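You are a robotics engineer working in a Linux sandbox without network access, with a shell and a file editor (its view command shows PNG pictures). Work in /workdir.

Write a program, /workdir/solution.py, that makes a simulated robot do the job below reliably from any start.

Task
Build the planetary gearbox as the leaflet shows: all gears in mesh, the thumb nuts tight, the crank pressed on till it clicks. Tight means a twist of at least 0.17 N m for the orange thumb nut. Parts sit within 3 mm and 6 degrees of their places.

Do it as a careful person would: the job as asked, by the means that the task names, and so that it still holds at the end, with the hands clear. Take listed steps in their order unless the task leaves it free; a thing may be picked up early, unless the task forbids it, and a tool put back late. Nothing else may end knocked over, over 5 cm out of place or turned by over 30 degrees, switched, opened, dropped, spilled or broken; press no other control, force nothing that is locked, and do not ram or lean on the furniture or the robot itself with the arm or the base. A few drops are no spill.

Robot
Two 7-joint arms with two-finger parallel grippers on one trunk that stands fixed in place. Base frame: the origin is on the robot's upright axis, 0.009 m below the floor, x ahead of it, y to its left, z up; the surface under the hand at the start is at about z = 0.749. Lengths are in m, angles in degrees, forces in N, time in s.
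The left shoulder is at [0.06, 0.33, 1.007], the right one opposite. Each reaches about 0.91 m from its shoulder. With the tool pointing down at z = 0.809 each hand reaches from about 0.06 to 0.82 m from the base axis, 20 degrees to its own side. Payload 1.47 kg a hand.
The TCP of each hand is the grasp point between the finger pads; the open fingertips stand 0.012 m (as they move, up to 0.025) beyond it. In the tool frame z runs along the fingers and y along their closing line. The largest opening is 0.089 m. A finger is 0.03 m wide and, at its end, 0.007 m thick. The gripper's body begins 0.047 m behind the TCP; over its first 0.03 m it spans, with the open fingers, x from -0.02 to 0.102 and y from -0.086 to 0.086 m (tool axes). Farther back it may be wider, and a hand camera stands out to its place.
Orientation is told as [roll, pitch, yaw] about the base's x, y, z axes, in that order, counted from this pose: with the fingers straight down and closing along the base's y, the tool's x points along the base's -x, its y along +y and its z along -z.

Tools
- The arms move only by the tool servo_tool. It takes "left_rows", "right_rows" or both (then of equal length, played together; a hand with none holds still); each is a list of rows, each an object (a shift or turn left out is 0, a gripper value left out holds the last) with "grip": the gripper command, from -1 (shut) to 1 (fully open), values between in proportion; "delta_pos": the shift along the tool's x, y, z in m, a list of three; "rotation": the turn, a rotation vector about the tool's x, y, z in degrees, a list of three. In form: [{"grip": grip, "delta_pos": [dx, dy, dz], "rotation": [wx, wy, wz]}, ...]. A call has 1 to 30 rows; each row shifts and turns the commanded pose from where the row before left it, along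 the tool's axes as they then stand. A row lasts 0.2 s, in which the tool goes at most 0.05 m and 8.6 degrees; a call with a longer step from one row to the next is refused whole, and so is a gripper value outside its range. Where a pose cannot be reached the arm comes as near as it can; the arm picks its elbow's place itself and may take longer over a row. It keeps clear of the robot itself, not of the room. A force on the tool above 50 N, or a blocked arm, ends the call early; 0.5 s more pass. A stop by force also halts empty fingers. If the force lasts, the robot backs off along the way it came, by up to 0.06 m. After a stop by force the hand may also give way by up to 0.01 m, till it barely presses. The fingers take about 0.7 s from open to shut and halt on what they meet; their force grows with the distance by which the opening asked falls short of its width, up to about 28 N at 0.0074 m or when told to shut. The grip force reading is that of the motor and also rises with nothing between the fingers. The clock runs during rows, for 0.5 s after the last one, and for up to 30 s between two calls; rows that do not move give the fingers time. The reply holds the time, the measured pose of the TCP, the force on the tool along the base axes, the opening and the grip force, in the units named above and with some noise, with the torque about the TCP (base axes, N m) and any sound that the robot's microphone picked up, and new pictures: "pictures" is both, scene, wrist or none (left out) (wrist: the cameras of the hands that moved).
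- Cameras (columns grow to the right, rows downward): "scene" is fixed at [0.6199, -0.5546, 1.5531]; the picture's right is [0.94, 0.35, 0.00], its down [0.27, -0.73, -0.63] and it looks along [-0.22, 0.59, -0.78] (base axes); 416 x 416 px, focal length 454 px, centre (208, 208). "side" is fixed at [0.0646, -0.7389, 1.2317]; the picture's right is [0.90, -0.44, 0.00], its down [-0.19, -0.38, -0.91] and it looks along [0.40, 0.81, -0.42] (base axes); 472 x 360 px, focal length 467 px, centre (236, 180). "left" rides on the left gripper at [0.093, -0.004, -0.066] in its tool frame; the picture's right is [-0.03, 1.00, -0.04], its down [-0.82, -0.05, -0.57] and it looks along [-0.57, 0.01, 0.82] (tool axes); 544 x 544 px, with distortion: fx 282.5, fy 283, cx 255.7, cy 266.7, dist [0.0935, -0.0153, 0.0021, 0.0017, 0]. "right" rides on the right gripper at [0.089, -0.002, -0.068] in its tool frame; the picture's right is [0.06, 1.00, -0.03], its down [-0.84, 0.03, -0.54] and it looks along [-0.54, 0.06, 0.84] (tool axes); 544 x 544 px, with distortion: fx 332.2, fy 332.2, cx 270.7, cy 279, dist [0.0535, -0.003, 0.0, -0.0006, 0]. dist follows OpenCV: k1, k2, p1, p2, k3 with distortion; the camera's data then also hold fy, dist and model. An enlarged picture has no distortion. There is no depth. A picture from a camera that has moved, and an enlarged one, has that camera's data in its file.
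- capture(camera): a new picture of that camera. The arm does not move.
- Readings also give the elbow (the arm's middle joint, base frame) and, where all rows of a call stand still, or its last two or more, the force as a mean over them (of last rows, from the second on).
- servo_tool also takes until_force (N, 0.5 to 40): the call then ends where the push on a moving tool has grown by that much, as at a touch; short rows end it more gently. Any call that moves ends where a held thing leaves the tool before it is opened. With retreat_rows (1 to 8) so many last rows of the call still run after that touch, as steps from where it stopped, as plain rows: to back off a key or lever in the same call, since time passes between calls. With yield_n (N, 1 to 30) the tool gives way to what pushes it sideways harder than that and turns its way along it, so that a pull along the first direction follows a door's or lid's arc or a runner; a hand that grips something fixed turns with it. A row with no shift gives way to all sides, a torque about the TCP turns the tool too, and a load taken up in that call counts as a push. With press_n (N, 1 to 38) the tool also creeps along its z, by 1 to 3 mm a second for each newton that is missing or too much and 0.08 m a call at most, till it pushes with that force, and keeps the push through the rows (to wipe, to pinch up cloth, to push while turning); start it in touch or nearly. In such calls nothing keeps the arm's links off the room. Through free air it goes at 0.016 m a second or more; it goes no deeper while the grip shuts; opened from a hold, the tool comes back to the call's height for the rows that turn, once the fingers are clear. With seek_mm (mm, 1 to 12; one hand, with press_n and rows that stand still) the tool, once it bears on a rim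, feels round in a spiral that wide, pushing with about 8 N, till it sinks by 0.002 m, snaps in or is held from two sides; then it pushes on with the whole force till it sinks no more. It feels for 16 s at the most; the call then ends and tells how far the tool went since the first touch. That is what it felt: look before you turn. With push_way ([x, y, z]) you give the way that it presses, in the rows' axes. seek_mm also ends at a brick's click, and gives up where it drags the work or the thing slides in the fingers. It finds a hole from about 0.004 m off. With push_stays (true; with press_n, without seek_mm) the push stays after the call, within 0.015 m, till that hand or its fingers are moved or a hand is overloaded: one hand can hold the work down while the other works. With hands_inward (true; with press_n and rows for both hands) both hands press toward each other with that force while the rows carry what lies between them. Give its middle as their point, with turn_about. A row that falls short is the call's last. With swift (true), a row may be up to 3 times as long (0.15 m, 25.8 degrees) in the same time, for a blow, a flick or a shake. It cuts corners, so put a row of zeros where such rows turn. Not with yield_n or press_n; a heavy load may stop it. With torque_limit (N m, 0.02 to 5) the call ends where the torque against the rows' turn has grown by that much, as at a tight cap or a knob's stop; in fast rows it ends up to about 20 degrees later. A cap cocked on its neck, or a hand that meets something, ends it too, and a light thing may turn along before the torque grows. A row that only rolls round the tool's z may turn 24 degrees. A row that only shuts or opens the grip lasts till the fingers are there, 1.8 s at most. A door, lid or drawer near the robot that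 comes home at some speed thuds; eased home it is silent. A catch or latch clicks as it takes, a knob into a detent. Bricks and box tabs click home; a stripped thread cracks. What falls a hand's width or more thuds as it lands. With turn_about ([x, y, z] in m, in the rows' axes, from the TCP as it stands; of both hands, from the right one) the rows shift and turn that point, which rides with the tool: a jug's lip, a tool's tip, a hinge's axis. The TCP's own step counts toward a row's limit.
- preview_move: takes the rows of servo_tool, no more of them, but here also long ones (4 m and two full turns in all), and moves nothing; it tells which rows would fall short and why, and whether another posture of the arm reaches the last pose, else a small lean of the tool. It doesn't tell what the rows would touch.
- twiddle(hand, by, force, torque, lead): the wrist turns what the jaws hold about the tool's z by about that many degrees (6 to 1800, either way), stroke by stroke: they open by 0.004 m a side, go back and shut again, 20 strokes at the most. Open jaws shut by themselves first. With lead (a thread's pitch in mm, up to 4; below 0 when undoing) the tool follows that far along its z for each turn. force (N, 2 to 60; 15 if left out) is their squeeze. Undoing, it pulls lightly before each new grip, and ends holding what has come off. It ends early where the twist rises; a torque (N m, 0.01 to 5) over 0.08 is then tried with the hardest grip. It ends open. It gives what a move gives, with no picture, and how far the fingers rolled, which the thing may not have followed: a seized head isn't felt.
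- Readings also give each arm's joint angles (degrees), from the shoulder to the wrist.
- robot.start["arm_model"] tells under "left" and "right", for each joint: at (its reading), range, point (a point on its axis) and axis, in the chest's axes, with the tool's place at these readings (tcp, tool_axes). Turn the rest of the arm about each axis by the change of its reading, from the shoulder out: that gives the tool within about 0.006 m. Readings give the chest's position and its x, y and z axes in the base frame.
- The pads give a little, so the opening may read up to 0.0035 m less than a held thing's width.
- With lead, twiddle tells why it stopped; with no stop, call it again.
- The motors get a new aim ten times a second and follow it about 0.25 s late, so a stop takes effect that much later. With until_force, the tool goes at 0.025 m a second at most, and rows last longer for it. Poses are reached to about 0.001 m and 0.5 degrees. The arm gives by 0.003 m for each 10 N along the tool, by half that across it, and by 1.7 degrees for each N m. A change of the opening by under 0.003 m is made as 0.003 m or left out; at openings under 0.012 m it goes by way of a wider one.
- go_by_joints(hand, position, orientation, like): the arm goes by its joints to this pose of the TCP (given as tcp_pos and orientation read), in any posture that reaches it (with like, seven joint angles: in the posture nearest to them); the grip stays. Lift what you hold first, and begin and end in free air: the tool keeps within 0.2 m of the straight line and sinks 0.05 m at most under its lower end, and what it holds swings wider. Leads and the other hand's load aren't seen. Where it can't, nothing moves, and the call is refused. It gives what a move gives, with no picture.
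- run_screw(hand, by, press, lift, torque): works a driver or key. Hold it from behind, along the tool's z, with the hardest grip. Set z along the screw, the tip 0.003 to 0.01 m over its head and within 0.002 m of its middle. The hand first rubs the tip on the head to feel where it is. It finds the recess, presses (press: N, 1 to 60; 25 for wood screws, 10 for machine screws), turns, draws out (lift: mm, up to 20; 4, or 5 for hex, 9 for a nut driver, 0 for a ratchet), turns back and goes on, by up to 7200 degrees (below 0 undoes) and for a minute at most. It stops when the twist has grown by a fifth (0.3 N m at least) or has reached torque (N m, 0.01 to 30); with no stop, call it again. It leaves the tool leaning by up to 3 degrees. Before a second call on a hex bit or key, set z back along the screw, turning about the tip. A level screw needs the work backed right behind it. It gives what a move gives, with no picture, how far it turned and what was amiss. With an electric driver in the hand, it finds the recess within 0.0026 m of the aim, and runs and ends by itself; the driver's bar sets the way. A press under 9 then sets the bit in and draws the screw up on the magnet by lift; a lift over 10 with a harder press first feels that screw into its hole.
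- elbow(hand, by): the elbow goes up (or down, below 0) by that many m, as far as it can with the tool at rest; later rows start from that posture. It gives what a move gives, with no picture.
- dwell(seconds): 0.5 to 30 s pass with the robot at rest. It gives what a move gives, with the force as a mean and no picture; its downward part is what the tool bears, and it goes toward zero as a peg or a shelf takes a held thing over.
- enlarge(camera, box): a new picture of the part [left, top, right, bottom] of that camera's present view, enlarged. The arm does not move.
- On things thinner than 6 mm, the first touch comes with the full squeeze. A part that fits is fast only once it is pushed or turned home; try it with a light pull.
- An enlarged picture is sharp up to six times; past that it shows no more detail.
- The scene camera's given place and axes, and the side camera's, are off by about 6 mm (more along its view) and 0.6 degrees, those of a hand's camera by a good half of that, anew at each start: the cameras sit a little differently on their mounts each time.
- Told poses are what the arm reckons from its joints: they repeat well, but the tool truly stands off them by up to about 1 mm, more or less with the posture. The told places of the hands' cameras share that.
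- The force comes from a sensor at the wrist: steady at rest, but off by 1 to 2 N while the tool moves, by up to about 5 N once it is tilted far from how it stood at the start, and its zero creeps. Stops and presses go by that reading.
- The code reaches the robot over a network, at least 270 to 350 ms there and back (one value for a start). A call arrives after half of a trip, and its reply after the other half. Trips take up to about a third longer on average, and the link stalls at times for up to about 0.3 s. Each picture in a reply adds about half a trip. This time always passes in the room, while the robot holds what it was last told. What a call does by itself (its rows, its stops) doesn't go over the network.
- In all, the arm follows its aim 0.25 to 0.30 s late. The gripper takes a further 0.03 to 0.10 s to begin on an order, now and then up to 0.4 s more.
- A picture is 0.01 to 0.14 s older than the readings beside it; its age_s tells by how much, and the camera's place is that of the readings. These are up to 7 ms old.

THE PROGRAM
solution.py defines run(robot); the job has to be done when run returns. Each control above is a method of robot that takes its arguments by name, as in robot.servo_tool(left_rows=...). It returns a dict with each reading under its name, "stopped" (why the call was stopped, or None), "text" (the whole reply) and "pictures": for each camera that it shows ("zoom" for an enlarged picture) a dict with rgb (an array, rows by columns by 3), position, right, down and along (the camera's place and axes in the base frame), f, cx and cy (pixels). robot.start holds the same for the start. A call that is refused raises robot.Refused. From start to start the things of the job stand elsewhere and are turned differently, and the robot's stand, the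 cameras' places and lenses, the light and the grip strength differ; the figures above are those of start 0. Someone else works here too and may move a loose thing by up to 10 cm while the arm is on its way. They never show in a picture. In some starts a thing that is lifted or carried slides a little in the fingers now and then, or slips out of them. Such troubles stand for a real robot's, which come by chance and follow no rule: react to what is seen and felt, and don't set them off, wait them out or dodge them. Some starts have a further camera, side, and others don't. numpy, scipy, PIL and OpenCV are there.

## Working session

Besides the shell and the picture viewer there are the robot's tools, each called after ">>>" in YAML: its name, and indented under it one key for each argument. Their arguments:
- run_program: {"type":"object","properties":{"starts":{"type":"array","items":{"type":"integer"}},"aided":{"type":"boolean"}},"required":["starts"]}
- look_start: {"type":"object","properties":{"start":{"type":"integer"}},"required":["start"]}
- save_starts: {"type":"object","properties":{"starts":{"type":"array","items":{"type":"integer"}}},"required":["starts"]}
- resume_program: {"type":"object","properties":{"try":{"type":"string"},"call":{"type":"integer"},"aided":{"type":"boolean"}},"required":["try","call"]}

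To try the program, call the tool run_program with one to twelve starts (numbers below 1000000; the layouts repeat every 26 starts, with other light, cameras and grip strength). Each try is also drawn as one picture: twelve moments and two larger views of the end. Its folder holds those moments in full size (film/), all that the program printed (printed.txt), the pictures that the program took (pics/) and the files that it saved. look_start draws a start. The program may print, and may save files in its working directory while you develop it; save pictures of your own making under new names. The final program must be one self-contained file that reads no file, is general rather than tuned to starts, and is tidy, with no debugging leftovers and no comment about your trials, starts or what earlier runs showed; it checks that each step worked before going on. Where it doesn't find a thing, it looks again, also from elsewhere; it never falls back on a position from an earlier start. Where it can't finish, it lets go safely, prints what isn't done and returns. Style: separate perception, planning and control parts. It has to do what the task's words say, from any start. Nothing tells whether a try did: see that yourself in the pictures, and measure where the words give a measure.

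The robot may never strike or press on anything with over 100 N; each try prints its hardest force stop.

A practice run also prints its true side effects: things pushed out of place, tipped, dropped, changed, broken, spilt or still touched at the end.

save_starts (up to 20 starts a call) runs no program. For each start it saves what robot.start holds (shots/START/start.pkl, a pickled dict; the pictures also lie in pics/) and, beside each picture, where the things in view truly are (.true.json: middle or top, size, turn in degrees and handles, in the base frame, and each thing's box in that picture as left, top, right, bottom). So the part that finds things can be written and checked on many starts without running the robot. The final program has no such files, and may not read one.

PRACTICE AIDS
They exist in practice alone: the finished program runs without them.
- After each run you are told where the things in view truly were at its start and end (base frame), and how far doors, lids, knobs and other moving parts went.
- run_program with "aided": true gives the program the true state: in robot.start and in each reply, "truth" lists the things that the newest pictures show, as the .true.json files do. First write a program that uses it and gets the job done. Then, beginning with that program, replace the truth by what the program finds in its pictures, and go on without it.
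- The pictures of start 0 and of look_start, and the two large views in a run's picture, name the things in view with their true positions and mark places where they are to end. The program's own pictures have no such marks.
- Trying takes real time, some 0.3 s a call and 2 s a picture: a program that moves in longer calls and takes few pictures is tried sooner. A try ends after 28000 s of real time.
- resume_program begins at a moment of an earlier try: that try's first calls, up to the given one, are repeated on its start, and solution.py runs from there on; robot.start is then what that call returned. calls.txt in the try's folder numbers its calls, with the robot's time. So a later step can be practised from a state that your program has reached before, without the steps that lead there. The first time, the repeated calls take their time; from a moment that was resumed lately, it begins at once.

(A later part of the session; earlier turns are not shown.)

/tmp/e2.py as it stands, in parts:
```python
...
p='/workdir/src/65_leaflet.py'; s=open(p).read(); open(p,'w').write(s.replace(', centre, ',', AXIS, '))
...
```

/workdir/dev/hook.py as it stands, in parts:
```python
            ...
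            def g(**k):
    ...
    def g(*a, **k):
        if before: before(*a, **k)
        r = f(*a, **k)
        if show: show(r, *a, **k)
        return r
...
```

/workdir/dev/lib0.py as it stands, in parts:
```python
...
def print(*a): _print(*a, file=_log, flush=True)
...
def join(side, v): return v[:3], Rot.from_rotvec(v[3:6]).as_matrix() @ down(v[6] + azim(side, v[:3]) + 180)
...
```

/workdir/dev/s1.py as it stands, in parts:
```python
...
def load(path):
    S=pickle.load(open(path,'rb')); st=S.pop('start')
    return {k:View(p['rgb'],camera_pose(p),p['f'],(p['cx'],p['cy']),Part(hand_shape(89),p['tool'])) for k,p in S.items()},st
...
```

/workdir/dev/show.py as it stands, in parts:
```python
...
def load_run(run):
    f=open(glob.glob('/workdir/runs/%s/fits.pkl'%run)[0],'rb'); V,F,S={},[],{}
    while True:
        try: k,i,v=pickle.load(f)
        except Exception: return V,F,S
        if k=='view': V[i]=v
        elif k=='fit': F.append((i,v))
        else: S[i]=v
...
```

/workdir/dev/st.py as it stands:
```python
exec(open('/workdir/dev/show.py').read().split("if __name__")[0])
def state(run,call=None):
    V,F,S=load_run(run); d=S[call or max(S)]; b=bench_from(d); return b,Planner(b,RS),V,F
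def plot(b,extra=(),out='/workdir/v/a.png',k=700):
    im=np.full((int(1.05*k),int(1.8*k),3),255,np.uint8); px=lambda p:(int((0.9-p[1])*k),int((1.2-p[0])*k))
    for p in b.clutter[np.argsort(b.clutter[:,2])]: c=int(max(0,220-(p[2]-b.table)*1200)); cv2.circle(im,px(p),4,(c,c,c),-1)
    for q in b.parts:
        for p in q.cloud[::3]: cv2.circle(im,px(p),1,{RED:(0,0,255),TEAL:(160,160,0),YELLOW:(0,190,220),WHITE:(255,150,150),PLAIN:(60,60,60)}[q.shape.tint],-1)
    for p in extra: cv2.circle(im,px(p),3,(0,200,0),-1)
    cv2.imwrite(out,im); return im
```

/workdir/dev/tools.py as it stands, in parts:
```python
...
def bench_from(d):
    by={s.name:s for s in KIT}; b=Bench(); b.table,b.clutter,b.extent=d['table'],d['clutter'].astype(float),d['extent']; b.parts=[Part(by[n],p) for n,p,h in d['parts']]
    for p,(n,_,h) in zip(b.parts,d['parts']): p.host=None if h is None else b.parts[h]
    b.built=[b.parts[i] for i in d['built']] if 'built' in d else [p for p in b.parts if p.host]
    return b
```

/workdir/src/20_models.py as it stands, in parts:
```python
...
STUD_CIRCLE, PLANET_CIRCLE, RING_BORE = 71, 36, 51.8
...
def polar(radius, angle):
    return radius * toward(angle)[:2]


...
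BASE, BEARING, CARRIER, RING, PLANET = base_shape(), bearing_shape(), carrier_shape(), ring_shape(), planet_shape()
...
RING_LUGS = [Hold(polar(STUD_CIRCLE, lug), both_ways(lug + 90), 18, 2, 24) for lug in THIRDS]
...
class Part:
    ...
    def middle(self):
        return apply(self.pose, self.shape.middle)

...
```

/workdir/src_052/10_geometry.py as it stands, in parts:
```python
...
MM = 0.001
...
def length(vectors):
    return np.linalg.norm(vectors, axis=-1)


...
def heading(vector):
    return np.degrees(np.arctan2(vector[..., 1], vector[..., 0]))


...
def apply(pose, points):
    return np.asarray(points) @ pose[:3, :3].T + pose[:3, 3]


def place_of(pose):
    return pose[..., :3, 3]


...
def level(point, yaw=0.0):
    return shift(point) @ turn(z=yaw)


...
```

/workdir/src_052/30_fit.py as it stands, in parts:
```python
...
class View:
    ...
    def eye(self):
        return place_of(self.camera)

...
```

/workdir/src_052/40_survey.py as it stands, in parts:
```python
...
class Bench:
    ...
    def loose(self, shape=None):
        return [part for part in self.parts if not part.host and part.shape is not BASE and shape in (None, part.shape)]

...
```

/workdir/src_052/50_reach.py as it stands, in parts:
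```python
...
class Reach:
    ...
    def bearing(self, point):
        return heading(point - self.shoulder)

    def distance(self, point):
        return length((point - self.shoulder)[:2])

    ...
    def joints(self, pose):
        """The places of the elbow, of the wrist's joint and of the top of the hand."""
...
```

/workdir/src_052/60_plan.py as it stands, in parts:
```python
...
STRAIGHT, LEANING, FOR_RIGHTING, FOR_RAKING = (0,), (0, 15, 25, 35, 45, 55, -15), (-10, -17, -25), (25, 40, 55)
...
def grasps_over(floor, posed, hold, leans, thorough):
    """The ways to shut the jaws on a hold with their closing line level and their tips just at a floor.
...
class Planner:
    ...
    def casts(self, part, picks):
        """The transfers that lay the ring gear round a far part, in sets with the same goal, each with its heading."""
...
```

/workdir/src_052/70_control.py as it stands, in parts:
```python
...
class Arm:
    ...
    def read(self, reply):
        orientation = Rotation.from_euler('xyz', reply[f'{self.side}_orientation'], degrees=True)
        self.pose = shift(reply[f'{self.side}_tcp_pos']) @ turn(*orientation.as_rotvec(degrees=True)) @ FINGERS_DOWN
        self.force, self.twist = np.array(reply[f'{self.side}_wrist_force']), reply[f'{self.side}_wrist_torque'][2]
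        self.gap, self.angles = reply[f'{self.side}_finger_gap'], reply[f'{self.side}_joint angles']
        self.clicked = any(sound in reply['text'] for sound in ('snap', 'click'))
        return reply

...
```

>>> run_program:
  starts: [107,16,42,94,33,110,111,112,113,114]

```text
start 107: the program ran to its end; ended at 1487 s after 795 calls; force stops 0; side effects: none; picture: runs/052_start107/film.png
truly, at the start (base frame, m): gearbox base middle [0.475, -0.028, 0.77], turned 79.0 degrees; red bearing middle [0.33, -0.247, 0.736], turned 168.0 degrees; red bearing middle [0.305, 0.147, 0.736], turned 165.0 degrees; red bearing middle [0.291, 0.022, 0.736], turned -43.0 degrees; red bearing middle [0.321, 0.259, 0.736], turned -131.0 degrees; red bearing middle [0.397, -0.34, 0.736], turned 166.0 degrees; planet carrier middle [0.597, 0.12, 0.742], turned 68.0 degrees; ring gear middle [0.442, 0.184, 0.744], turned 0.0 degrees; planet gear middle [0.733, 0.246, 0.745], turned -75.0 degrees; planet gear middle [0.486, 0.345, 0.745], turned -136.0 degrees; planet gear middle [0.614, -0.25, 0.745], turned 58.0 degrees; sun gear middle [0.553, -0.229, 0.76], turned -82.0 degrees; three-armed bridge middle [0.429, -0.2, 0.737], turned -97.0 degrees; white spacer middle [0.24, -0.261, 0.741], turned -96.0 degrees; white spacer middle [0.646, 0.264, 0.741], turned 16.0 degrees; white spacer middle [0.437, -0.32, 0.741], turned -4.0 degrees
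truly, at the end (base frame, m): gearbox base middle [0.473, -0.029, 0.77], turned 71.0 degrees; red bearing middle [0.481, -0.064, 0.76], turned 104.0 degrees; red bearing middle [0.501, -0.005, 0.76], turned 164.0 degrees; red bearing middle [0.474, -0.029, 0.75], turned -48.0 degrees; red bearing middle [0.473, -0.029, 0.796], turned -136.0 degrees; red bearing middle [0.439, -0.017, 0.76], turned 132.0 degrees; planet carrier middle [0.48, -0.023, 0.757], turned 42.0 degrees; ring gear middle [0.48, -0.023, 0.758], turned -49.0 degrees; planet gear middle [0.44, -0.017, 0.77], turned -83.0 degrees; planet gear middle [0.5, -0.005, 0.77], turned -140.0 degrees; planet gear middle [0.481, -0.064, 0.77], turned 40.0 degrees; sun gear middle [0.473, -0.029, 0.784], turned -92.0 degrees; three-armed bridge middle [0.486, -0.017, 0.793], turned -49.0 degrees; white spacer middle [0.486, -0.099, 0.779], turned -107.0 degrees; white spacer middle [0.406, -0.005, 0.779], turned 15.0 degrees; white spacer middle [0.527, 0.018, 0.779], turned -13.0 degrees
The gearbox is built.

start 16: the program ran to its end; ended at 1783 s after 910 calls; force stops 0; side effects: none; picture: runs/052_start16/film.png
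truly, at the start (base frame, m): gearbox base middle [0.758, 0.135, 0.773], turned -94.0 degrees; red bearing middle [0.64, 0.189, 0.739], turned 122.0 degrees; red bearing middle [0.598, 0.051, 0.739], turned 74.0 degrees; red bearing middle [0.941, 0.118, 0.739], turned -118.0 degrees; red bearing middle [0.605, 0.089, 0.739], turned 74.0 degrees; red bearing middle [0.925, 0.031, 0.739], turned 98.0 degrees; planet carrier middle [0.929, 0.264, 0.745], turned 174.0 degrees; ring gear middle [0.714, 0.387, 0.747], turned -146.0 degrees; planet gear middle [0.653, -0.147, 0.748], turned 17.0 degrees; planet gear middle [0.907, 0.499, 0.748], turned 6.0 degrees; planet gear middle [1.04, 0.418, 0.748], turned -145.0 degrees; sun gear middle [0.64, -0.088, 0.763], turned 120.0 degrees; three-armed bridge middle [0.753, -0.054, 0.74], turned -81.0 degrees; white spacer middle [0.881, 0.43, 0.744], turned -58.0 degrees; white spacer middle [0.588, -0.078, 0.744], turned -80.0 degrees; white spacer middle [0.726, -0.22, 0.744], turned 120.0 degrees
truly, at the end (base frame, m): gearbox base middle [0.662, 0.222, 0.773], turned -87.0 degrees; red bearing middle [0.642, 0.252, 0.763], turned -12.0 degrees; red bearing middle [0.699, 0.225, 0.763], turned 65.0 degrees; red bearing middle [0.662, 0.223, 0.799], turned -127.0 degrees; red bearing middle [0.662, 0.222, 0.753], turned 60.0 degrees; red bearing middle [0.647, 0.19, 0.763], turned 93.0 degrees; planet carrier middle [0.657, 0.23, 0.76], turned 125.0 degrees; ring gear middle [0.659, 0.215, 0.761], turned 153.0 degrees; planet gear middle [0.648, 0.19, 0.773], turned 33.0 degrees; planet gear middle [0.699, 0.225, 0.773], turned -1.0 degrees; planet gear middle [0.642, 0.251, 0.773], turned -179.0 degrees; sun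 gear middle [0.662, 0.222, 0.787], turned 115.0 degrees; three-armed bridge middle [0.652, 0.238, 0.796], turned 33.0 degrees; white spacer middle [0.623, 0.282, 0.782], turned -30.0 degrees; white spacer middle [0.734, 0.226, 0.782], turned 111.0 degrees; orange thumb nut middle [0.63, 0.159, 0.807], turned -31.0 degrees
The gearbox is built.

start 42: the program ran to its end; ended at 1852 s after 951 calls; force stops 0; side effects: none; picture: runs/052_start42/film.png
truly, at the start (base frame, m): gearbox base middle [0.758, 0.135, 0.781], turned -94.0 degrees; red bearing middle [0.64, 0.189, 0.747], turned 122.0 degrees; red bearing middle [0.598, 0.051, 0.747], turned 74.0 degrees; red bearing middle [0.941, 0.118, 0.747], turned -118.0 degrees; red bearing middle [0.605, 0.089, 0.747], turned 74.0 degrees; red bearing middle [0.925, 0.031, 0.747], turned 98.0 degrees; planet carrier middle [0.929, 0.264, 0.753], turned 174.0 degrees; ring gear middle [0.714, 0.387, 0.755], turned -146.0 degrees; planet gear middle [0.653, -0.147, 0.756], turned 17.0 degrees; planet gear middle [0.907, 0.499, 0.756], turned 6.0 degrees; planet gear middle [1.04, 0.418, 0.756], turned -145.0 degrees; sun gear middle [0.64, -0.088, 0.771], turned 120.0 degrees; three-armed bridge middle [0.753, -0.054, 0.748], turned -81.0 degrees; white spacer middle [0.881, 0.43, 0.752], turned -58.0 degrees; white spacer middle [0.588, -0.078, 0.752], turned -80.0 degrees; white spacer middle [0.726, -0.22, 0.752], turned 120.0 degrees
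truly, at the end (base frame, m): gearbox base middle [0.646, 0.175, 0.781], turned -82.0 degrees; red bearing middle [0.645, 0.176, 0.761], turned 112.0 degrees; red bearing middle [0.623, 0.204, 0.771], turned 103.0 degrees; red bearing middle [0.645, 0.175, 0.807], turned -125.0 degrees; red bearing middle [0.681, 0.181, 0.771], turned 73.0 degrees; red bearing middle [0.633, 0.142, 0.771], turned 101.0 degrees; planet carrier middle [0.64, 0.183, 0.767], turned 129.0 degrees; ring gear middle [0.643, 0.167, 0.769], turned 158.0 degrees; planet gear middle [0.623, 0.203, 0.781], turned 10.0 degrees; planet gear middle [0.633, 0.142, 0.781], turned 11.0 degrees; planet gear middle [0.681, 0.181, 0.781], turned -142.0 degrees; sun gear middle [0.645, 0.176, 0.795], turned 112.0 degrees; three-armed bridge middle [0.663, 0.178, 0.804], turned -82.0 degrees; white spacer middle [0.602, 0.231, 0.79], turned -61.0 degrees; white spacer middle [0.62, 0.109, 0.79], turned -89.0 degrees; white spacer middle [0.716, 0.185, 0.79], turned 105.0 degrees
The gearbox is built.

start 94: the program ran to its end; ended at 921 s after 504 calls; force stops 0; side effects: none; picture: runs/052_start94/film.png
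truly, at the start (base frame, m): gearbox base middle [0.758, 0.135, 0.775], turned -94.0 degrees; red bearing middle [0.64, 0.189, 0.741], turned 122.0 degrees; red bearing middle [0.598, 0.051, 0.741], turned 74.0 degrees; red bearing middle [0.941, 0.118, 0.741], turned -118.0 degrees; red bearing middle [0.605, 0.089, 0.741], turned 74.0 degrees; red bearing middle [0.925, 0.031, 0.741], turned 98.0 degrees; planet carrier middle [0.929, 0.264, 0.747], turned 174.0 degrees; ring gear middle [0.714, 0.387, 0.75], turned -146.0 degrees; planet gear middle [0.653, -0.147, 0.75], turned 17.0 degrees; planet gear middle [0.907, 0.499, 0.75], turned 6.0 degrees; planet gear middle [1.04, 0.418, 0.75], turned -145.0 degrees; sun gear middle [0.64, -0.088, 0.766], turned 120.0 degrees; three-armed bridge middle [0.753, -0.054, 0.743], turned -81.0 degrees; white spacer middle [0.881, 0.43, 0.747], turned -58.0 degrees; white spacer middle [0.588, -0.078, 0.747], turned -80.0 degrees; white spacer middle [0.726, -0.22, 0.747], turned 120.0 degrees
truly, at the end (base frame, m): gearbox base middle [0.646, 0.094, 0.775], turned -74.0 degrees; red bearing middle [0.646, 0.094, 0.755], turned 138.0 degrees; red bearing middle [0.681, 0.103, 0.765], turned 14.0 degrees; red bearing middle [0.865, 0.146, 0.741], turned -121.0 degrees; red bearing middle [0.621, 0.119, 0.765], turned 108.0 degrees; red bearing middle [0.637, 0.059, 0.765], turned 85.0 degrees; planet carrier middle [0.64, 0.1, 0.762], turned 135.0 degrees; ring gear middle [0.644, 0.086, 0.764], turned 166.0 degrees; planet gear middle [0.681, 0.103, 0.776], turned 17.0 degrees; planet gear middle [0.621, 0.119, 0.776], turned -12.0 degrees; planet gear middle [1.04, 0.418, 0.75], turned -145.0 degrees; sun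 gear middle [0.64, -0.088, 0.766], turned 120.0 degrees; three-armed bridge middle [0.753, -0.054, 0.743], turned -81.0 degrees; white spacer middle [0.881, 0.43, 0.747], turned -58.0 degrees; white spacer middle [0.588, -0.078, 0.747], turned -80.0 degrees; white spacer middle [0.726, -0.22, 0.747], turned 120.0 degrees
Stopped, because no planet gear can be got at. Not built in: 1 x bearing, 1 x planet gear, 1 x sun gear, 3 x spacer, 1 x bridge, 3 x thumb nut, 1 x crank.

start 33: the program ran to its end; ended at 218 s after 151 calls; force stops 0; side effects: none; picture: runs/052_start33/film.png
truly, at the start (base frame, m): gearbox base middle [0.778, 0.031, 0.779], turned -85.0 degrees; red bearing middle [0.848, 0.143, 0.745], turned 120.0 degrees; red bearing middle [0.616, 0.125, 0.745], turned -158.0 degrees; red bearing middle [0.641, -0.003, 0.745], turned 0.0 degrees; red bearing middle [0.612, 0.268, 0.745], turned -5.0 degrees; red bearing middle [0.644, 0.078, 0.745], turned -21.0 degrees; planet carrier middle [0.884, 0.225, 0.751], turned -96.0 degrees; ring gear middle [0.727, 0.267, 0.753], turned -115.0 degrees; planet gear middle [0.614, 0.337, 0.754], turned 168.0 degrees; planet gear middle [0.911, 0.339, 0.754], turned -160.0 degrees; planet gear middle [1.063, 0.257, 0.754], turned -114.0 degrees; sun gear middle [0.963, 0.069, 0.769], turned 174.0 degrees; three-armed bridge middle [0.723, -0.162, 0.746], turned -151.0 degrees; white spacer middle [0.587, -0.111, 0.75], turned -122.0 degrees; white spacer middle [0.547, -0.205, 0.75], turned -8.0 degrees; white spacer middle [0.587, 0.046, 0.75], turned 43.0 degrees
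truly, at the end (base frame, m): gearbox base middle [0.778, 0.031, 0.779], turned -85.0 degrees; red bearing middle [0.848, 0.143, 0.745], turned 120.0 degrees; red bearing middle [0.616, 0.125, 0.745], turned -158.0 degrees; red bearing middle [0.641, -0.003, 0.745], turned 0.0 degrees; red bearing middle [0.612, 0.268, 0.745], turned -5.0 degrees; red bearing middle [0.644, 0.078, 0.745], turned -21.0 degrees; planet carrier middle [0.884, 0.225, 0.751], turned -96.0 degrees; ring gear middle [0.727, 0.267, 0.753], turned -115.0 degrees; planet gear middle [0.614, 0.337, 0.754], turned 168.0 degrees; planet gear middle [0.911, 0.339, 0.754], turned -160.0 degrees; planet gear middle [1.063, 0.257, 0.754], turned -114.0 degrees; sun gear middle [0.963, 0.069, 0.769], turned 174.0 degrees; three-armed bridge middle [0.723, -0.162, 0.746], turned -151.0 degrees; white spacer middle [0.587, -0.111, 0.75], turned -122.0 degrees; white spacer middle [0.547, -0.205, 0.75], turned -8.0 degrees; white spacer middle [0.587, 0.046, 0.75], turned 43.0 degrees
Stopped, because a camera could not be calibrated. Not built in: 5 x bearing, 1 x planet carrier, 1 x ring gear, 3 x planet gear, 1 x sun gear, 3 x spacer, 1 x bridge, 3 x thumb nut, 1 x crank.

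start 110: the program ran to its end; ended at 1618 s after 927 calls; force stops 0; side effects: none; picture: runs/052_start110/film.png
truly, at the start (base frame, m): gearbox base middle [0.635, 0.123, 0.785], turned -81.0 degrees; red bearing middle [0.428, 0.141, 0.751], turned 105.0 degrees; red bearing middle [0.481, -0.032, 0.751], turned 154.0 degrees; red bearing middle [0.468, 0.2, 0.751], turned 175.0 degrees; red bearing middle [0.64, -0.346, 0.751], turned -62.0 degrees; red bearing middle [0.539, 0.216, 0.751], turned -140.0 degrees; planet carrier middle [0.601, 0.348, 0.757], turned 140.0 degrees; ring gear middle [0.491, 0.32, 0.76], turned -76.0 degrees; planet gear middle [0.393, 0.403, 0.76], turned -5.0 degrees; planet gear middle [0.559, 0.435, 0.76], turned -88.0 degrees; planet gear middle [0.757, 0.422, 0.76], turned 151.0 degrees; sun gear middle [0.684, -0.266, 0.776], turned -98.0 degrees; three-armed bridge middle [0.651, -0.097, 0.752], turned -81.0 degrees; white spacer middle [0.456, -0.184, 0.757], turned 13.0 degrees; white spacer middle [0.745, -0.041, 0.757], turned 170.0 degrees; white spacer middle [0.445, -0.105, 0.757], turned -11.0 degrees
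truly, at the end (base frame, m): gearbox base middle [0.624, 0.12, 0.785], turned -94.0 degrees; red bearing middle [0.659, 0.113, 0.775], turned 77.0 degrees; red bearing middle [0.624, 0.12, 0.765], turned 136.0 degrees; red bearing middle [0.612, 0.153, 0.775], turned 171.0 degrees; red bearing middle [0.623, 0.12, 0.811], turned -74.0 degrees; red bearing middle [0.601, 0.092, 0.775], turned 162.0 degrees; planet carrier middle [0.621, 0.128, 0.772], turned 110.0 degrees; ring gear middle [0.632, 0.119, 0.774], turned -94.0 degrees; planet gear middle [0.659, 0.113, 0.786], turned -18.0 degrees; planet gear middle [0.611, 0.154, 0.786], turned -109.0 degrees; planet gear middle [0.6, 0.092, 0.786], turned 102.0 degrees; sun gear middle [0.623, 0.12, 0.8], turned -109.0 degrees; three-armed bridge middle [0.641, 0.119, 0.808], turned -94.0 degrees; white spacer middle [0.694, 0.115, 0.795], turned 3.0 degrees; white spacer middle [0.584, 0.061, 0.795], turned 161.0 degrees; white spacer middle [0.593, 0.184, 0.795], turned -30.0 degrees
The gearbox is built.

start 111: the program ran to its end; ended at 1561 s after 846 calls; force stops 0; side effects: none; picture: runs/052_start111/film.png
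truly, at the start (base frame, m): gearbox base middle [0.622, 0.007, 0.768], turned -85.0 degrees; red bearing middle [0.692, 0.12, 0.734], turned 120.0 degrees; red bearing middle [0.459, 0.102, 0.734], turned -158.0 degrees; red bearing middle [0.484, -0.027, 0.734], turned 0.0 degrees; red bearing middle [0.455, 0.245, 0.734], turned -5.0 degrees; red bearing middle [0.488, 0.054, 0.734], turned -21.0 degrees; planet carrier middle [0.727, 0.202, 0.74], turned -96.0 degrees; ring gear middle [0.571, 0.243, 0.743], turned -115.0 degrees; planet gear middle [0.457, 0.314, 0.743], turned 168.0 degrees; planet gear middle [0.754, 0.316, 0.743], turned -160.0 degrees; planet gear middle [0.906, 0.234, 0.743], turned -114.0 degrees; sun gear middle [0.806, 0.045, 0.759], turned 174.0 degrees; three-armed bridge middle [0.566, -0.185, 0.736], turned -151.0 degrees; white spacer middle [0.431, -0.134, 0.74], turned -122.0 degrees; white spacer middle [0.391, -0.228, 0.74], turned -8.0 degrees; white spacer middle [0.43, 0.022, 0.74], turned 43.0 degrees
truly, at the end (base frame, m): gearbox base middle [0.597, 0.011, 0.768], turned -68.0 degrees; red bearing middle [0.629, 0.027, 0.758], turned 113.0 degrees; red bearing middle [0.597, 0.01, 0.748], turned -163.0 degrees; red bearing middle [0.594, -0.026, 0.758], turned 52.0 degrees; red bearing middle [0.567, 0.03, 0.758], turned -10.0 degrees; red bearing middle [0.596, 0.01, 0.794], turned -43.0 degrees; planet carrier middle [0.596, 0.002, 0.755], turned -94.0 degrees; ring gear middle [0.605, 0.013, 0.757], turned -68.0 degrees; planet gear middle [0.629, 0.027, 0.769], turned 163.0 degrees; planet gear middle [0.567, 0.03, 0.769], turned -166.0 degrees; planet gear middle [0.594, -0.025, 0.769], turned -107.0 degrees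; sun gear middle [0.596, 0.01, 0.783], turned 175.0 degrees; three-armed bridge middle [0.594, -0.007, 0.791], turned 172.0 degrees; white spacer middle [0.541, 0.054, 0.778], turned -128.0 degrees; white spacer middle [0.663, 0.037, 0.778], turned 1.0 degrees; white spacer middle [0.588, -0.059, 0.778], turned 49.0 degrees
The gearbox is built.

start 112: the program ran to its end; ended at 1423 s after 763 calls; force stops 0; side effects: none; picture: runs/052_start112/film.png
truly, at the start (base frame, m): gearbox base middle [0.599, -0.064, 0.772], turned 87.0 degrees; red bearing middle [0.346, 0.178, 0.738], turned 96.0 degrees; red bearing middle [0.352, 0.137, 0.738], turned -65.0 degrees; red bearing middle [0.33, -0.326, 0.738], turned -53.0 degrees; red bearing middle [0.597, 0.115, 0.738], turned -21.0 degrees; red bearing middle [0.384, -0.433, 0.738], turned 12.0 degrees; planet carrier middle [0.353, 0.01, 0.744], turned 43.0 degrees; ring gear middle [0.462, 0.204, 0.746], turned -110.0 degrees; planet gear middle [0.622, 0.202, 0.747], turned -15.0 degrees; planet gear middle [0.641, -0.44, 0.747], turned -101.0 degrees; planet gear middle [0.475, -0.378, 0.747], turned 21.0 degrees; sun gear middle [0.624, -0.254, 0.762], turned 10.0 degrees; three-armed bridge middle [0.469, -0.256, 0.739], turned -95.0 degrees; white spacer middle [0.436, -0.021, 0.743], turned 146.0 degrees; white spacer middle [0.602, 0.245, 0.743], turned 11.0 degrees; white spacer middle [0.509, 0.273, 0.743], turned -77.0 degrees
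truly, at the end (base frame, m): gearbox base middle [0.597, -0.066, 0.772], turned 83.0 degrees; red bearing middle [0.607, -0.1, 0.762], turned 87.0 degrees; red bearing middle [0.596, -0.065, 0.798], turned -74.0 degrees; red bearing middle [0.562, -0.057, 0.762], turned -56.0 degrees; red bearing middle [0.621, -0.039, 0.762], turned -38.0 degrees; planet carrier middle [0.603, -0.059, 0.758], turned 47.0 degrees; ring gear middle [0.6, -0.073, 0.76], turned -157.0 degrees; planet gear middle [0.621, -0.039, 0.772], turned -23.0 degrees; planet gear middle [0.562, -0.057, 0.772], turned -114.0 degrees; planet gear middle [0.607, -0.099, 0.772], turned 5.0 degrees; sun gear middle [0.597, -0.066, 0.786], turned 14.0 degrees; three-armed bridge middle [0.603, -0.082, 0.795], turned -157.0 degrees; white spacer middle [0.64, -0.009, 0.781], turned 138.0 degrees; white spacer middle [0.526, -0.057, 0.781], turned 5.0 degrees; white spacer middle [0.625, -0.131, 0.781], turned -82.0 degrees; orange thumb nut middle [0.64, -0.009, 0.806], turned 150.0 degrees
The gearbox is built.

start 113: the program ran to its end; ended at 1584 s after 856 calls; force stops 1, the hardest at 50 N; side effects: none; picture: runs/052_start113/film.png
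truly, at the start (base frame, m): gearbox base middle [0.518, -0.078, 0.784], turned -74.0 degrees; red bearing middle [0.593, 0.215, 0.75], turned 150.0 degrees; red bearing middle [0.401, -0.06, 0.75], turned -37.0 degrees; red bearing middle [0.405, -0.246, 0.75], turned -70.0 degrees; red bearing middle [0.708, -0.227, 0.75], turned -121.0 degrees; red bearing middle [0.64, -0.08, 0.75], turned -4.0 degrees; planet carrier middle [0.494, 0.159, 0.756], turned 179.0 degrees; ring gear middle [0.345, 0.144, 0.759], turned 76.0 degrees; planet gear middle [0.623, 0.265, 0.759], turned 162.0 degrees; planet gear middle [0.391, -0.431, 0.759], turned 141.0 degrees; planet gear middle [0.687, -0.009, 0.759], turned 19.0 degrees; sun gear middle [0.807, -0.277, 0.775], turned 156.0 degrees; three-armed bridge middle [0.539, -0.306, 0.751], turned -86.0 degrees; white spacer middle [0.501, -0.411, 0.756], turned 88.0 degrees; white spacer middle [0.554, -0.45, 0.756], turned -22.0 degrees; white spacer middle [0.696, -0.307, 0.756], turned 147.0 degrees
truly, at the end (base frame, m): gearbox base middle [0.512, -0.082, 0.784], turned -79.0 degrees; red bearing middle [0.547, -0.071, 0.774], turned -136.0 degrees; red bearing middle [0.486, -0.057, 0.774], turned -69.0 degrees; red bearing middle [0.512, -0.082, 0.81], turned 170.0 degrees; red bearing middle [0.504, -0.117, 0.774], turned -104.0 degrees; red bearing middle [0.512, -0.082, 0.764], turned -25.0 degrees; planet carrier middle [0.506, -0.076, 0.771], turned 137.0 degrees; ring gear middle [0.507, -0.076, 0.773], turned 41.0 degrees; planet gear middle [0.547, -0.072, 0.784], turned 151.0 degrees; planet gear middle [0.486, -0.057, 0.784], turned 153.0 degrees; planet gear middle [0.504, -0.117, 0.784], turned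 -28.0 degrees; sun gear middle [0.512, -0.082, 0.798], turned 137.0 degrees; three-armed bridge middle [0.53, -0.078, 0.807], turned -79.0 degrees; white spacer middle [0.489, -0.148, 0.794], turned 68.0 degrees; white spacer middle [0.583, -0.069, 0.794], turned -33.0 degrees; white spacer middle [0.466, -0.028, 0.794], turned 133.0 degrees
The gearbox is built.

start 114: the program ran to its end; ended at 1678 s after 879 calls; force stops 0; side effects: none; picture: runs/052_start114/film.png
truly, at the start (base frame, m): gearbox base middle [0.675, 0.139, 0.769], turned -61.0 degrees; red bearing middle [0.735, 0.308, 0.735], turned -86.0 degrees; red bearing middle [0.456, 0.202, 0.735], turned -167.0 degrees; red bearing middle [0.421, 0.106, 0.735], turned -93.0 degrees; red bearing middle [0.608, -0.197, 0.735], turned 151.0 degrees; red bearing middle [0.821, 0.025, 0.735], turned 61.0 degrees; planet carrier middle [0.651, 0.341, 0.741], turned -39.0 degrees; ring gear middle [0.447, 0.382, 0.744], turned -87.0 degrees; planet gear middle [0.518, 0.185, 0.744], turned -52.0 degrees; planet gear middle [0.569, 0.452, 0.744], turned -116.0 degrees; planet gear middle [0.778, 0.421, 0.744], turned 117.0 degrees; sun gear middle [0.557, 0.057, 0.76], turned -87.0 degrees; three-armed bridge middle [0.696, -0.069, 0.737], turned -80.0 degrees; white spacer middle [0.497, 0.001, 0.741], turned -104.0 degrees; white spacer middle [0.859, -0.177, 0.741], turned -16.0 degrees; white spacer middle [0.769, -0.183, 0.741], turned 88.0 degrees
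truly, at the end (base frame, m): gearbox base middle [0.646, 0.15, 0.769], turned -64.0 degrees; red bearing middle [0.617, 0.171, 0.759], turned -172.0 degrees; red bearing middle [0.679, 0.166, 0.759], turned -167.0 degrees; red bearing middle [0.646, 0.15, 0.749], turned -91.0 degrees; red bearing middle [0.645, 0.15, 0.795], turned 143.0 degrees; red bearing middle [0.643, 0.114, 0.759], turned 90.0 degrees; planet carrier middle [0.645, 0.141, 0.756], turned -95.0 degrees; ring gear middle [0.653, 0.154, 0.758], turned -64.0 degrees; planet gear middle [0.617, 0.171, 0.77], turned -63.0 degrees; planet gear middle [0.679, 0.166, 0.77], turned -121.0 degrees; planet gear middle [0.643, 0.115, 0.77], turned 119.0 degrees; sun gear middle [0.645, 0.15, 0.784], turned -83.0 degrees; three-armed bridge middle [0.661, 0.158, 0.792], turned -64.0 degrees; white spacer middle [0.709, 0.182, 0.779], turned -108.0 degrees; white spacer middle [0.64, 0.08, 0.779], turned 11.0 degrees; white spacer middle [0.586, 0.19, 0.779], turned 86.0 degrees
The gearbox is built.
```

```bash
cd /workdir; dev/D 052 260; grep -E "CAL" runs/052_start33/log.txt | cut -c1-140; grep -n -i -E "above 50|force.*(stop|limit|over)" runs/052_start113/log.txt | cut -c1-230 | head -3; grep -E "RAKE|SHIFT_PART" runs/052_start94/log.txt | cut -c1-140; timeout 400 python3 dev/dry.py 052_start94 2>&1 | cut -c1-150 | head -12
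```

```text
start16 seated 19 910/1783 wall 3409 relays 16 | 
start33 seated 0 151/218 wall 208 relays 0 | 149[0]:a camera could not be calibrated
start42 seated 19 951/1852 wall 3476 relays 17 | 
start94 seated 8 504/920 wall 1081 relays 10 | 503[8]:no planet gear can be got at; 503[8]:no planet gear can be got at; 503[8]:no planet gear can be got at; 503[8]:no planet gear can be got at; 503[8]:no planet gear can be got at; 503[8]:no planet gear can be got at; 503[8]:no planet gear can be got at; 5
start107 seated 19 795/1487 wall 3107 relays 3 | 
start110 seated 19 927/1618 wall 3298 relays 4 | 355[2]:bearing is not home
start111 seated 19 846/1561 wall 3221 relays 5 | 318[4]:bearing is not home; 555[12]:spacer is not home
start112 seated 19 763/1423 wall 3088 relays 3 | 149[0]:bearing is not between fingers as planned; 331[5]:ring gear sits badly in fingers
start113 seated 19 856/1584 wall 3384 relays 4 | 159[0]:bearing has left fingers; 249[2]:bearing has left fingers; 548[13]:bridge has left fingers
start114 seated 19 879/1678 wall 3440 relays 10 | 394[7]:planet gear is not where it was
95/106 CALIBRATE right
362:195/321      servo r 27 {'until_force': 2.2} [519.2 -78.6  65. ] [ -0.2   0.3 136.3] F [-0.4  0.1  0.2] T-0.01 gap22.0 stopped in row 7 (right hand): TOUCH J 11 23 19 116 -11 43 80
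363:196/323      servo r 22 {'until_force': 2.2} [519.2 -78.6  65. ] [ -0.2   0.3 136.3] F [-0.4  0.1  0.2] T-0.02 gap22.0 stopped in row 3 (right hand): TOUCH J 11 23 19 116 -11 43 80
370:200/329      servo r 21 {'until_force': 2.2} [518.9 -77.5  70.4] [  0.    0.  136.2] F [-0.4  0.3  0.4] T-0.01 gap11.2 stopped in row 5 (right hand): TOUCH J 11 23 19 115 -10 44 80
138/201 SHIFT_PART thumb nut(657.9 57.9 -0.0 y2.3 t0.0) T(L c2.1 open38 goal(630.0 270.0 0.0 y2.3 t0.0))
149/228 SHIFT_PART bearing(641.3 188.8 -0.0 y0.8 t0.0) T(L c2.7 open36 goal(640.0 320.0 0.0 y0.8 t0.0))
159/246 SHIFT_PART bearing(598.6 50.8 -0.0 y1.4 t0.0) T(L c3.0 open36 goal(650.0 220.0 0.0 y-58.6 t0.0))
169/272 SHIFT_PART bearing(605.8 89.1 -0.0 y25.9 t0.0) T(L c3.2 open36 goal(620.0 200.0 0.0 y25.9 t0.0))
179/294 SHIFT_PART gearbox base(758.3 134.8 0.0 y116.4 t0.0) T(L c0.6 open22 goal(645.5 93.8 0.0 y136.4 t0.0))
190/316 SHIFT_PART thumb nut(909.3 187.5 -0.0 y12.1 t0.0) T(L c4.9 open38 goal(710.0 280.0 0.0 y12.1 t0.0))
200/350 RAKE ring gear(710.2 393.8 0.0 y64.1 t0.0) 
216/395 RAKE ring gear(710.8 393.6 0.0 y64.1 t0.0) 
272/496 SHIFT_PART planet carrier(938.9 263.2 -0.0 y54.4 t0.0) T(L c6.9 open34 goal(770.0 190.0 0.0 y24.4 t0.0))
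373/655 SHIFT_PART bearing(861.5 34.9 -0.0 y-1.1 t0.0) T(L c4.9 open36 goal(640.0 320.0 0.0 y-1.1 t0.0))
439/782 SHIFT_PART planet gear(653.9 -147.5 0.0 y16.6 t0.0) T(R c3.3 open54 goal(610.0 -30.0 0.0 y16.6 t0.0))
472/855 SHIFT_PART planet gear(907.8 498.7 0.0 y6.0 t0.0) T(L c4.5 open32 goal(650.0 350.0 0.0 y-24.0 t0.0))
shift gearbox base [0.646 0.094] L lean 0 c0.3 w8 [0.636 0.094] 1.2s
shift planet carrier [0.939 0.263] L lean 45 c6.9 w20 [0.77 0.19] 2.6s
shift bearing [0.861 0.035] L lean 45 c4.9 w22 [0.64 0.32] 2.2s
shift planet gear [ 0.654 -0.147] L lean 25 c3.3 w40 [0.65 0.35] 2.3s
shift planet gear [0.908 0.499] L lean 55 c4.5 w18 [0.65 0.35] 1.2s
Traceback (most recent call last):
  File "/workdir/dev/dry.py", line 27, in <module>
    V,F,S=load_run(sys.argv[1]); b=bench_from(S[min(S)]); print('done',dry(b,Planner(b,RS)))
                                                                       ~~~^^^^^^^^^^^^^^^^^
  File "/workdir/dev/dry.py", line 24, in dry
    part,t=J.fetch(J.seat); part.pose=t.goal; b.settle(part,J.seat); J.seat=next_seat(b)
           ~~~~~~~^^^^^^^^
```

```bash
cd /workdir && grep -n "stopped" runs/052_start113/log.txt | grep -v -E "TOUCH|torque" | cut -c1-330 | head -5; cat > /tmp/t.py <<'E'
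exec(open('/workdir/dev/st.py').read())
np.set_printoptions(precision=3,suppress=True,linewidth=200)
V,F,S=load_run('052_start94'); b=bench_from(S[min(S)]); P=Planner(b,RS)
part=max(b.loose(PLANET),key=lambda p:p.middle[0]); ring=b.loose(RING)[0]
print(b.table,part.middle)
c=b.clutter-part.middle; c=c[length(c[:,:2])<0.1]; c[:,2]+=part.middle[2]-b.table; print((c[np.argsort(length(c[:,:2]))][:8]*1e3).round().tolist())
picks=P.picks(ring,[g for lug,floor in itertools.product(RING_LUGS,(3*MM,9*MM)) for g in grasps_over(floor,np.eye(4),lug,FOR_RAKING,thorough=True)])
for ts,way in P.casts(part,picks):
    o=apply(ts[0].goal,RING.corners); print(round(way),(place_of(ts[0].goal)-part.middle)[:2],len(ts),round(ts[0].cost,1),'room %.1f'%(cKDTree(o).query(b.clutter)[0].min()*1e3))
E
python3 /tmp/t.py
```

```text
259:159/238      servo r 8  [518.3 -77.  121. ] [  0.    0.2 136.2] F [-0.5 -0.1  0.2] T0.00 gap0.0 stopped in row 8 (right hand): the held thing left the tool; the commanded pose is now the measured one J -18 25 51 112 -25 54 90
450:249/419      servo l 10  [567.7  44.6 101. ] [  -0.2    0.  -158.7] F [0.  0.7 0.2] T0.00 gap0.0 stopped in row 7 (left hand): the held thing left the tool; the commanded pose is now the measured one J 29 29 0 98 0 53 51
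680:357/598      servo r 1  [ 514.7 -116.2   55.9] [-0.2 -0.4 79.8] F [-1.   0.2  3.3] T-0.01 gap9.2 stops so far: 1, the hardest at 50 N stopped in row 1 (right hand): the force on the tool passed its limit at 50 N (the readings are from after the stop); the commanded pose is now the measured one J 82 38 -62 118 45 51 94
1047:548/938      servo r 8  [ 508.2 -175.6  126.2] [   0.2   -0.2 -106.4] F [-0.4  0.5 -0.5] T-0.01 gap0.0 stops so far: 1, the hardest at 50 N stopped in row 7 (right hand): the held thing left the tool; the commanded pose is now the measured one J 42 8 -24 124 4 48 -58
0.7377100989948948 [1.041 0.417 0.75 ]
[[9.0, -66.0, 16.0], [21.0, -67.0, 26.0], [21.0, -68.0, 32.0], [21.0, -68.0, 12.0], [8.0, -76.0, 17.0], [35.0, -68.0, 42.0], [35.0, -68.0, 22.0], [35.0, -68.0, 2.0]]
```

```bash
cd /workdir && cat >> /tmp/t.py <<'E'
R=RS[0]
def span(g,play=.005,aside=0,veer=0):
    way=R.bearing(part.middle)+aside; centre=part.middle[:2]-polar(RING_BORE*MM-part.shape.footprint-play,way+veer)
    t=level([*centre,b.table+1.5*MM],way-heading(g.tool[:3,2]))@g.tool
    return round(length(R.joints(t)[1]-R.shoulder),4)
for lean in (40,50,55,60,65):
  for floor in (3,6,9,12,15):
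    gs=[g for lug in RING_LUGS for g in grasps_over(floor*MM,np.eye(4),lug,(lean,),thorough=True)]
    ps=P.picks(ring,gs)
    print(lean,floor,[(span(p.grasp),round(4/(p.grasp.cost-lean/50),1),round(p.cost,1)) for p in sorted(ps,key=lambda p:span(p.grasp))[:3]].__repr__().replace('np.float64',''))
E
python3 /tmp/t.py | tail -25
```

```text
40 3 [((0.6574), (4.6), (2.5)), ((0.6574), (4.6), (2.9))]
40 6 [((0.657), (3.8), (2.1))]
40 9 [((0.6606), (4.1), (1.9)), ((0.8174), (6.2), (2.2)), ((0.8174), (6.2), (2.3))]
40 12 [((0.6641), (4.4), (1.8)), ((0.8171), (4.3), (2.5)), ((0.8171), (4.3), (2.6))]
40 15 [((0.6677), (4.7), (1.7)), ((0.8128), (5.4), (2.3)), ((0.8128), (5.4), (2.4))]
50 3 []
50 6 []
50 9 [((0.6476), (5.3), (2.7)), ((0.6476), (5.3), (3.1))]
50 12 [((0.647), (3.4), (2.5))]
50 15 [((0.6503), (4.5), (2.0))]
55 3 []
55 6 []
55 9 []
55 12 [((0.6427), (3.1), (11.2)), ((0.6427), (3.1), (11.6)), ((0.6466), (6.4), (2.8))]
55 15 [((0.6459), (4.7), (2.3))]
60 3 []
60 6 []
60 9 []
60 12 []
60 15 []
65 3 []
65 6 []
65 9 []
65 12 []
65 15 []
```

```bash
cd /workdir && cat > dev/stands.py <<'E'
exec(open('/workdir/dev/st.py').read())
import json,os,collections
L=collections.defaultdict(lambda:collections.defaultdict(list)); info={}
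for s in sorted(map(int,os.listdir('/workdir/shots'))):
    th={}
    for f in glob.glob(f'/workdir/shots/{s}/pics/*.true.json'):
        for t in json.load(open(f))['things']:
            if t.get('centre'): th[t['name'],tuple(t['centre'])]=np.array(t['centre'])
    base=[p for (n,_),p in th.items() if n=='gearbox base']
    if not base: continue
    k=(round(base[0][0],2),round(base[0][1],2)); L[s%26][k].append(s)
    far=max(min(r.distance(p) for r in RS) for (n,_),p in th.items() if any(w in n for w in('gear','bearing','spacer','carrier','bridge','thumb','crank')))
    cal=max(min(r.distance(p) for (n,_),p in th.items() if n=='red bearing') for r in RS)
    o=info.get((s%26,k),(0,9)); info[s%26,k]=(max(far,o[0]),min(cal,o[1]))
for l in sorted(L): print(l,' | '.join('%.2f,%.2f f%.2f c%.2f %s'%(*k,*info[l,k],','.join(map(str,v))) for k,v in L[l].items()))
E
python3 dev/stands.py
```

```text
0 0.43,0.04 f0.59 c0.39 0,26,52,78
1 0.60,-0.12 f0.75 c0.52 1,27,53,79
2 0.57,0.06 f0.76 c0.38 2,28,54,80
3 0.48,-0.03 f0.68 c0.28 3,29,55,81
4 0.42,-0.06 f0.63 c0.51 4,30,56,82
5 0.57,0.20 f0.72 c0.50 5,31,57,83
6 0.66,0.03 f0.73 c0.49 6 | 0.57,0.16 f0.70 c0.49 32 | 0.70,0.09 f0.79 c0.55 58,84
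7 0.58,0.06 f0.81 c0.53 7,59,85 | 0.78,0.03 f1.01 c0.67 33
8 0.60,-0.06 f0.60 c0.32 8,34,60,86
9 0.56,-0.02 f0.80 c0.51 9,61,87 | 0.52,-0.08 f0.75 c0.52 35
10 0.68,0.14 f0.82 c0.56 10,36,62,88
11 0.51,-0.18 f0.76 c0.50 11,37,63,89
12 0.61,-0.00 f0.81 c0.43 12,64,90 | 0.58,0.06 f0.77 c0.39 38
13 0.56,0.03 f0.84 c0.54 13,39,65 | 0.53,-0.03 f0.80 c0.47 91
14 0.55,-0.03 f0.66 c0.38 14,40,66,92
15 0.50,-0.02 f0.69 c0.31 15,41,67,93
16 0.76,0.14 f0.98 c0.66 16,42,68,94
17 0.47,0.07 f0.65 c0.36 17,43,69,95
18 0.43,0.05 f0.66 c0.40 18,44,70,96
19 0.50,0.02 f0.66 c0.41 19,45,71,97
20 0.57,0.04 f0.83 c0.47 20,46,72,98
21 0.64,0.20 f0.75 c0.49 21 | 0.55,0.21 f0.65 c0.39 47,73,99
22 0.55,0.06 f0.68 c0.39 22,48 | 0.50,0.11 f0.64 c0.32 74
23 0.55,0.15 f0.76 c0.48 23,49,75
24 0.50,0.05 f0.66 c0.35 24,50,76
25 0.55,-0.04 f0.74 c0.39 25,51,77
```

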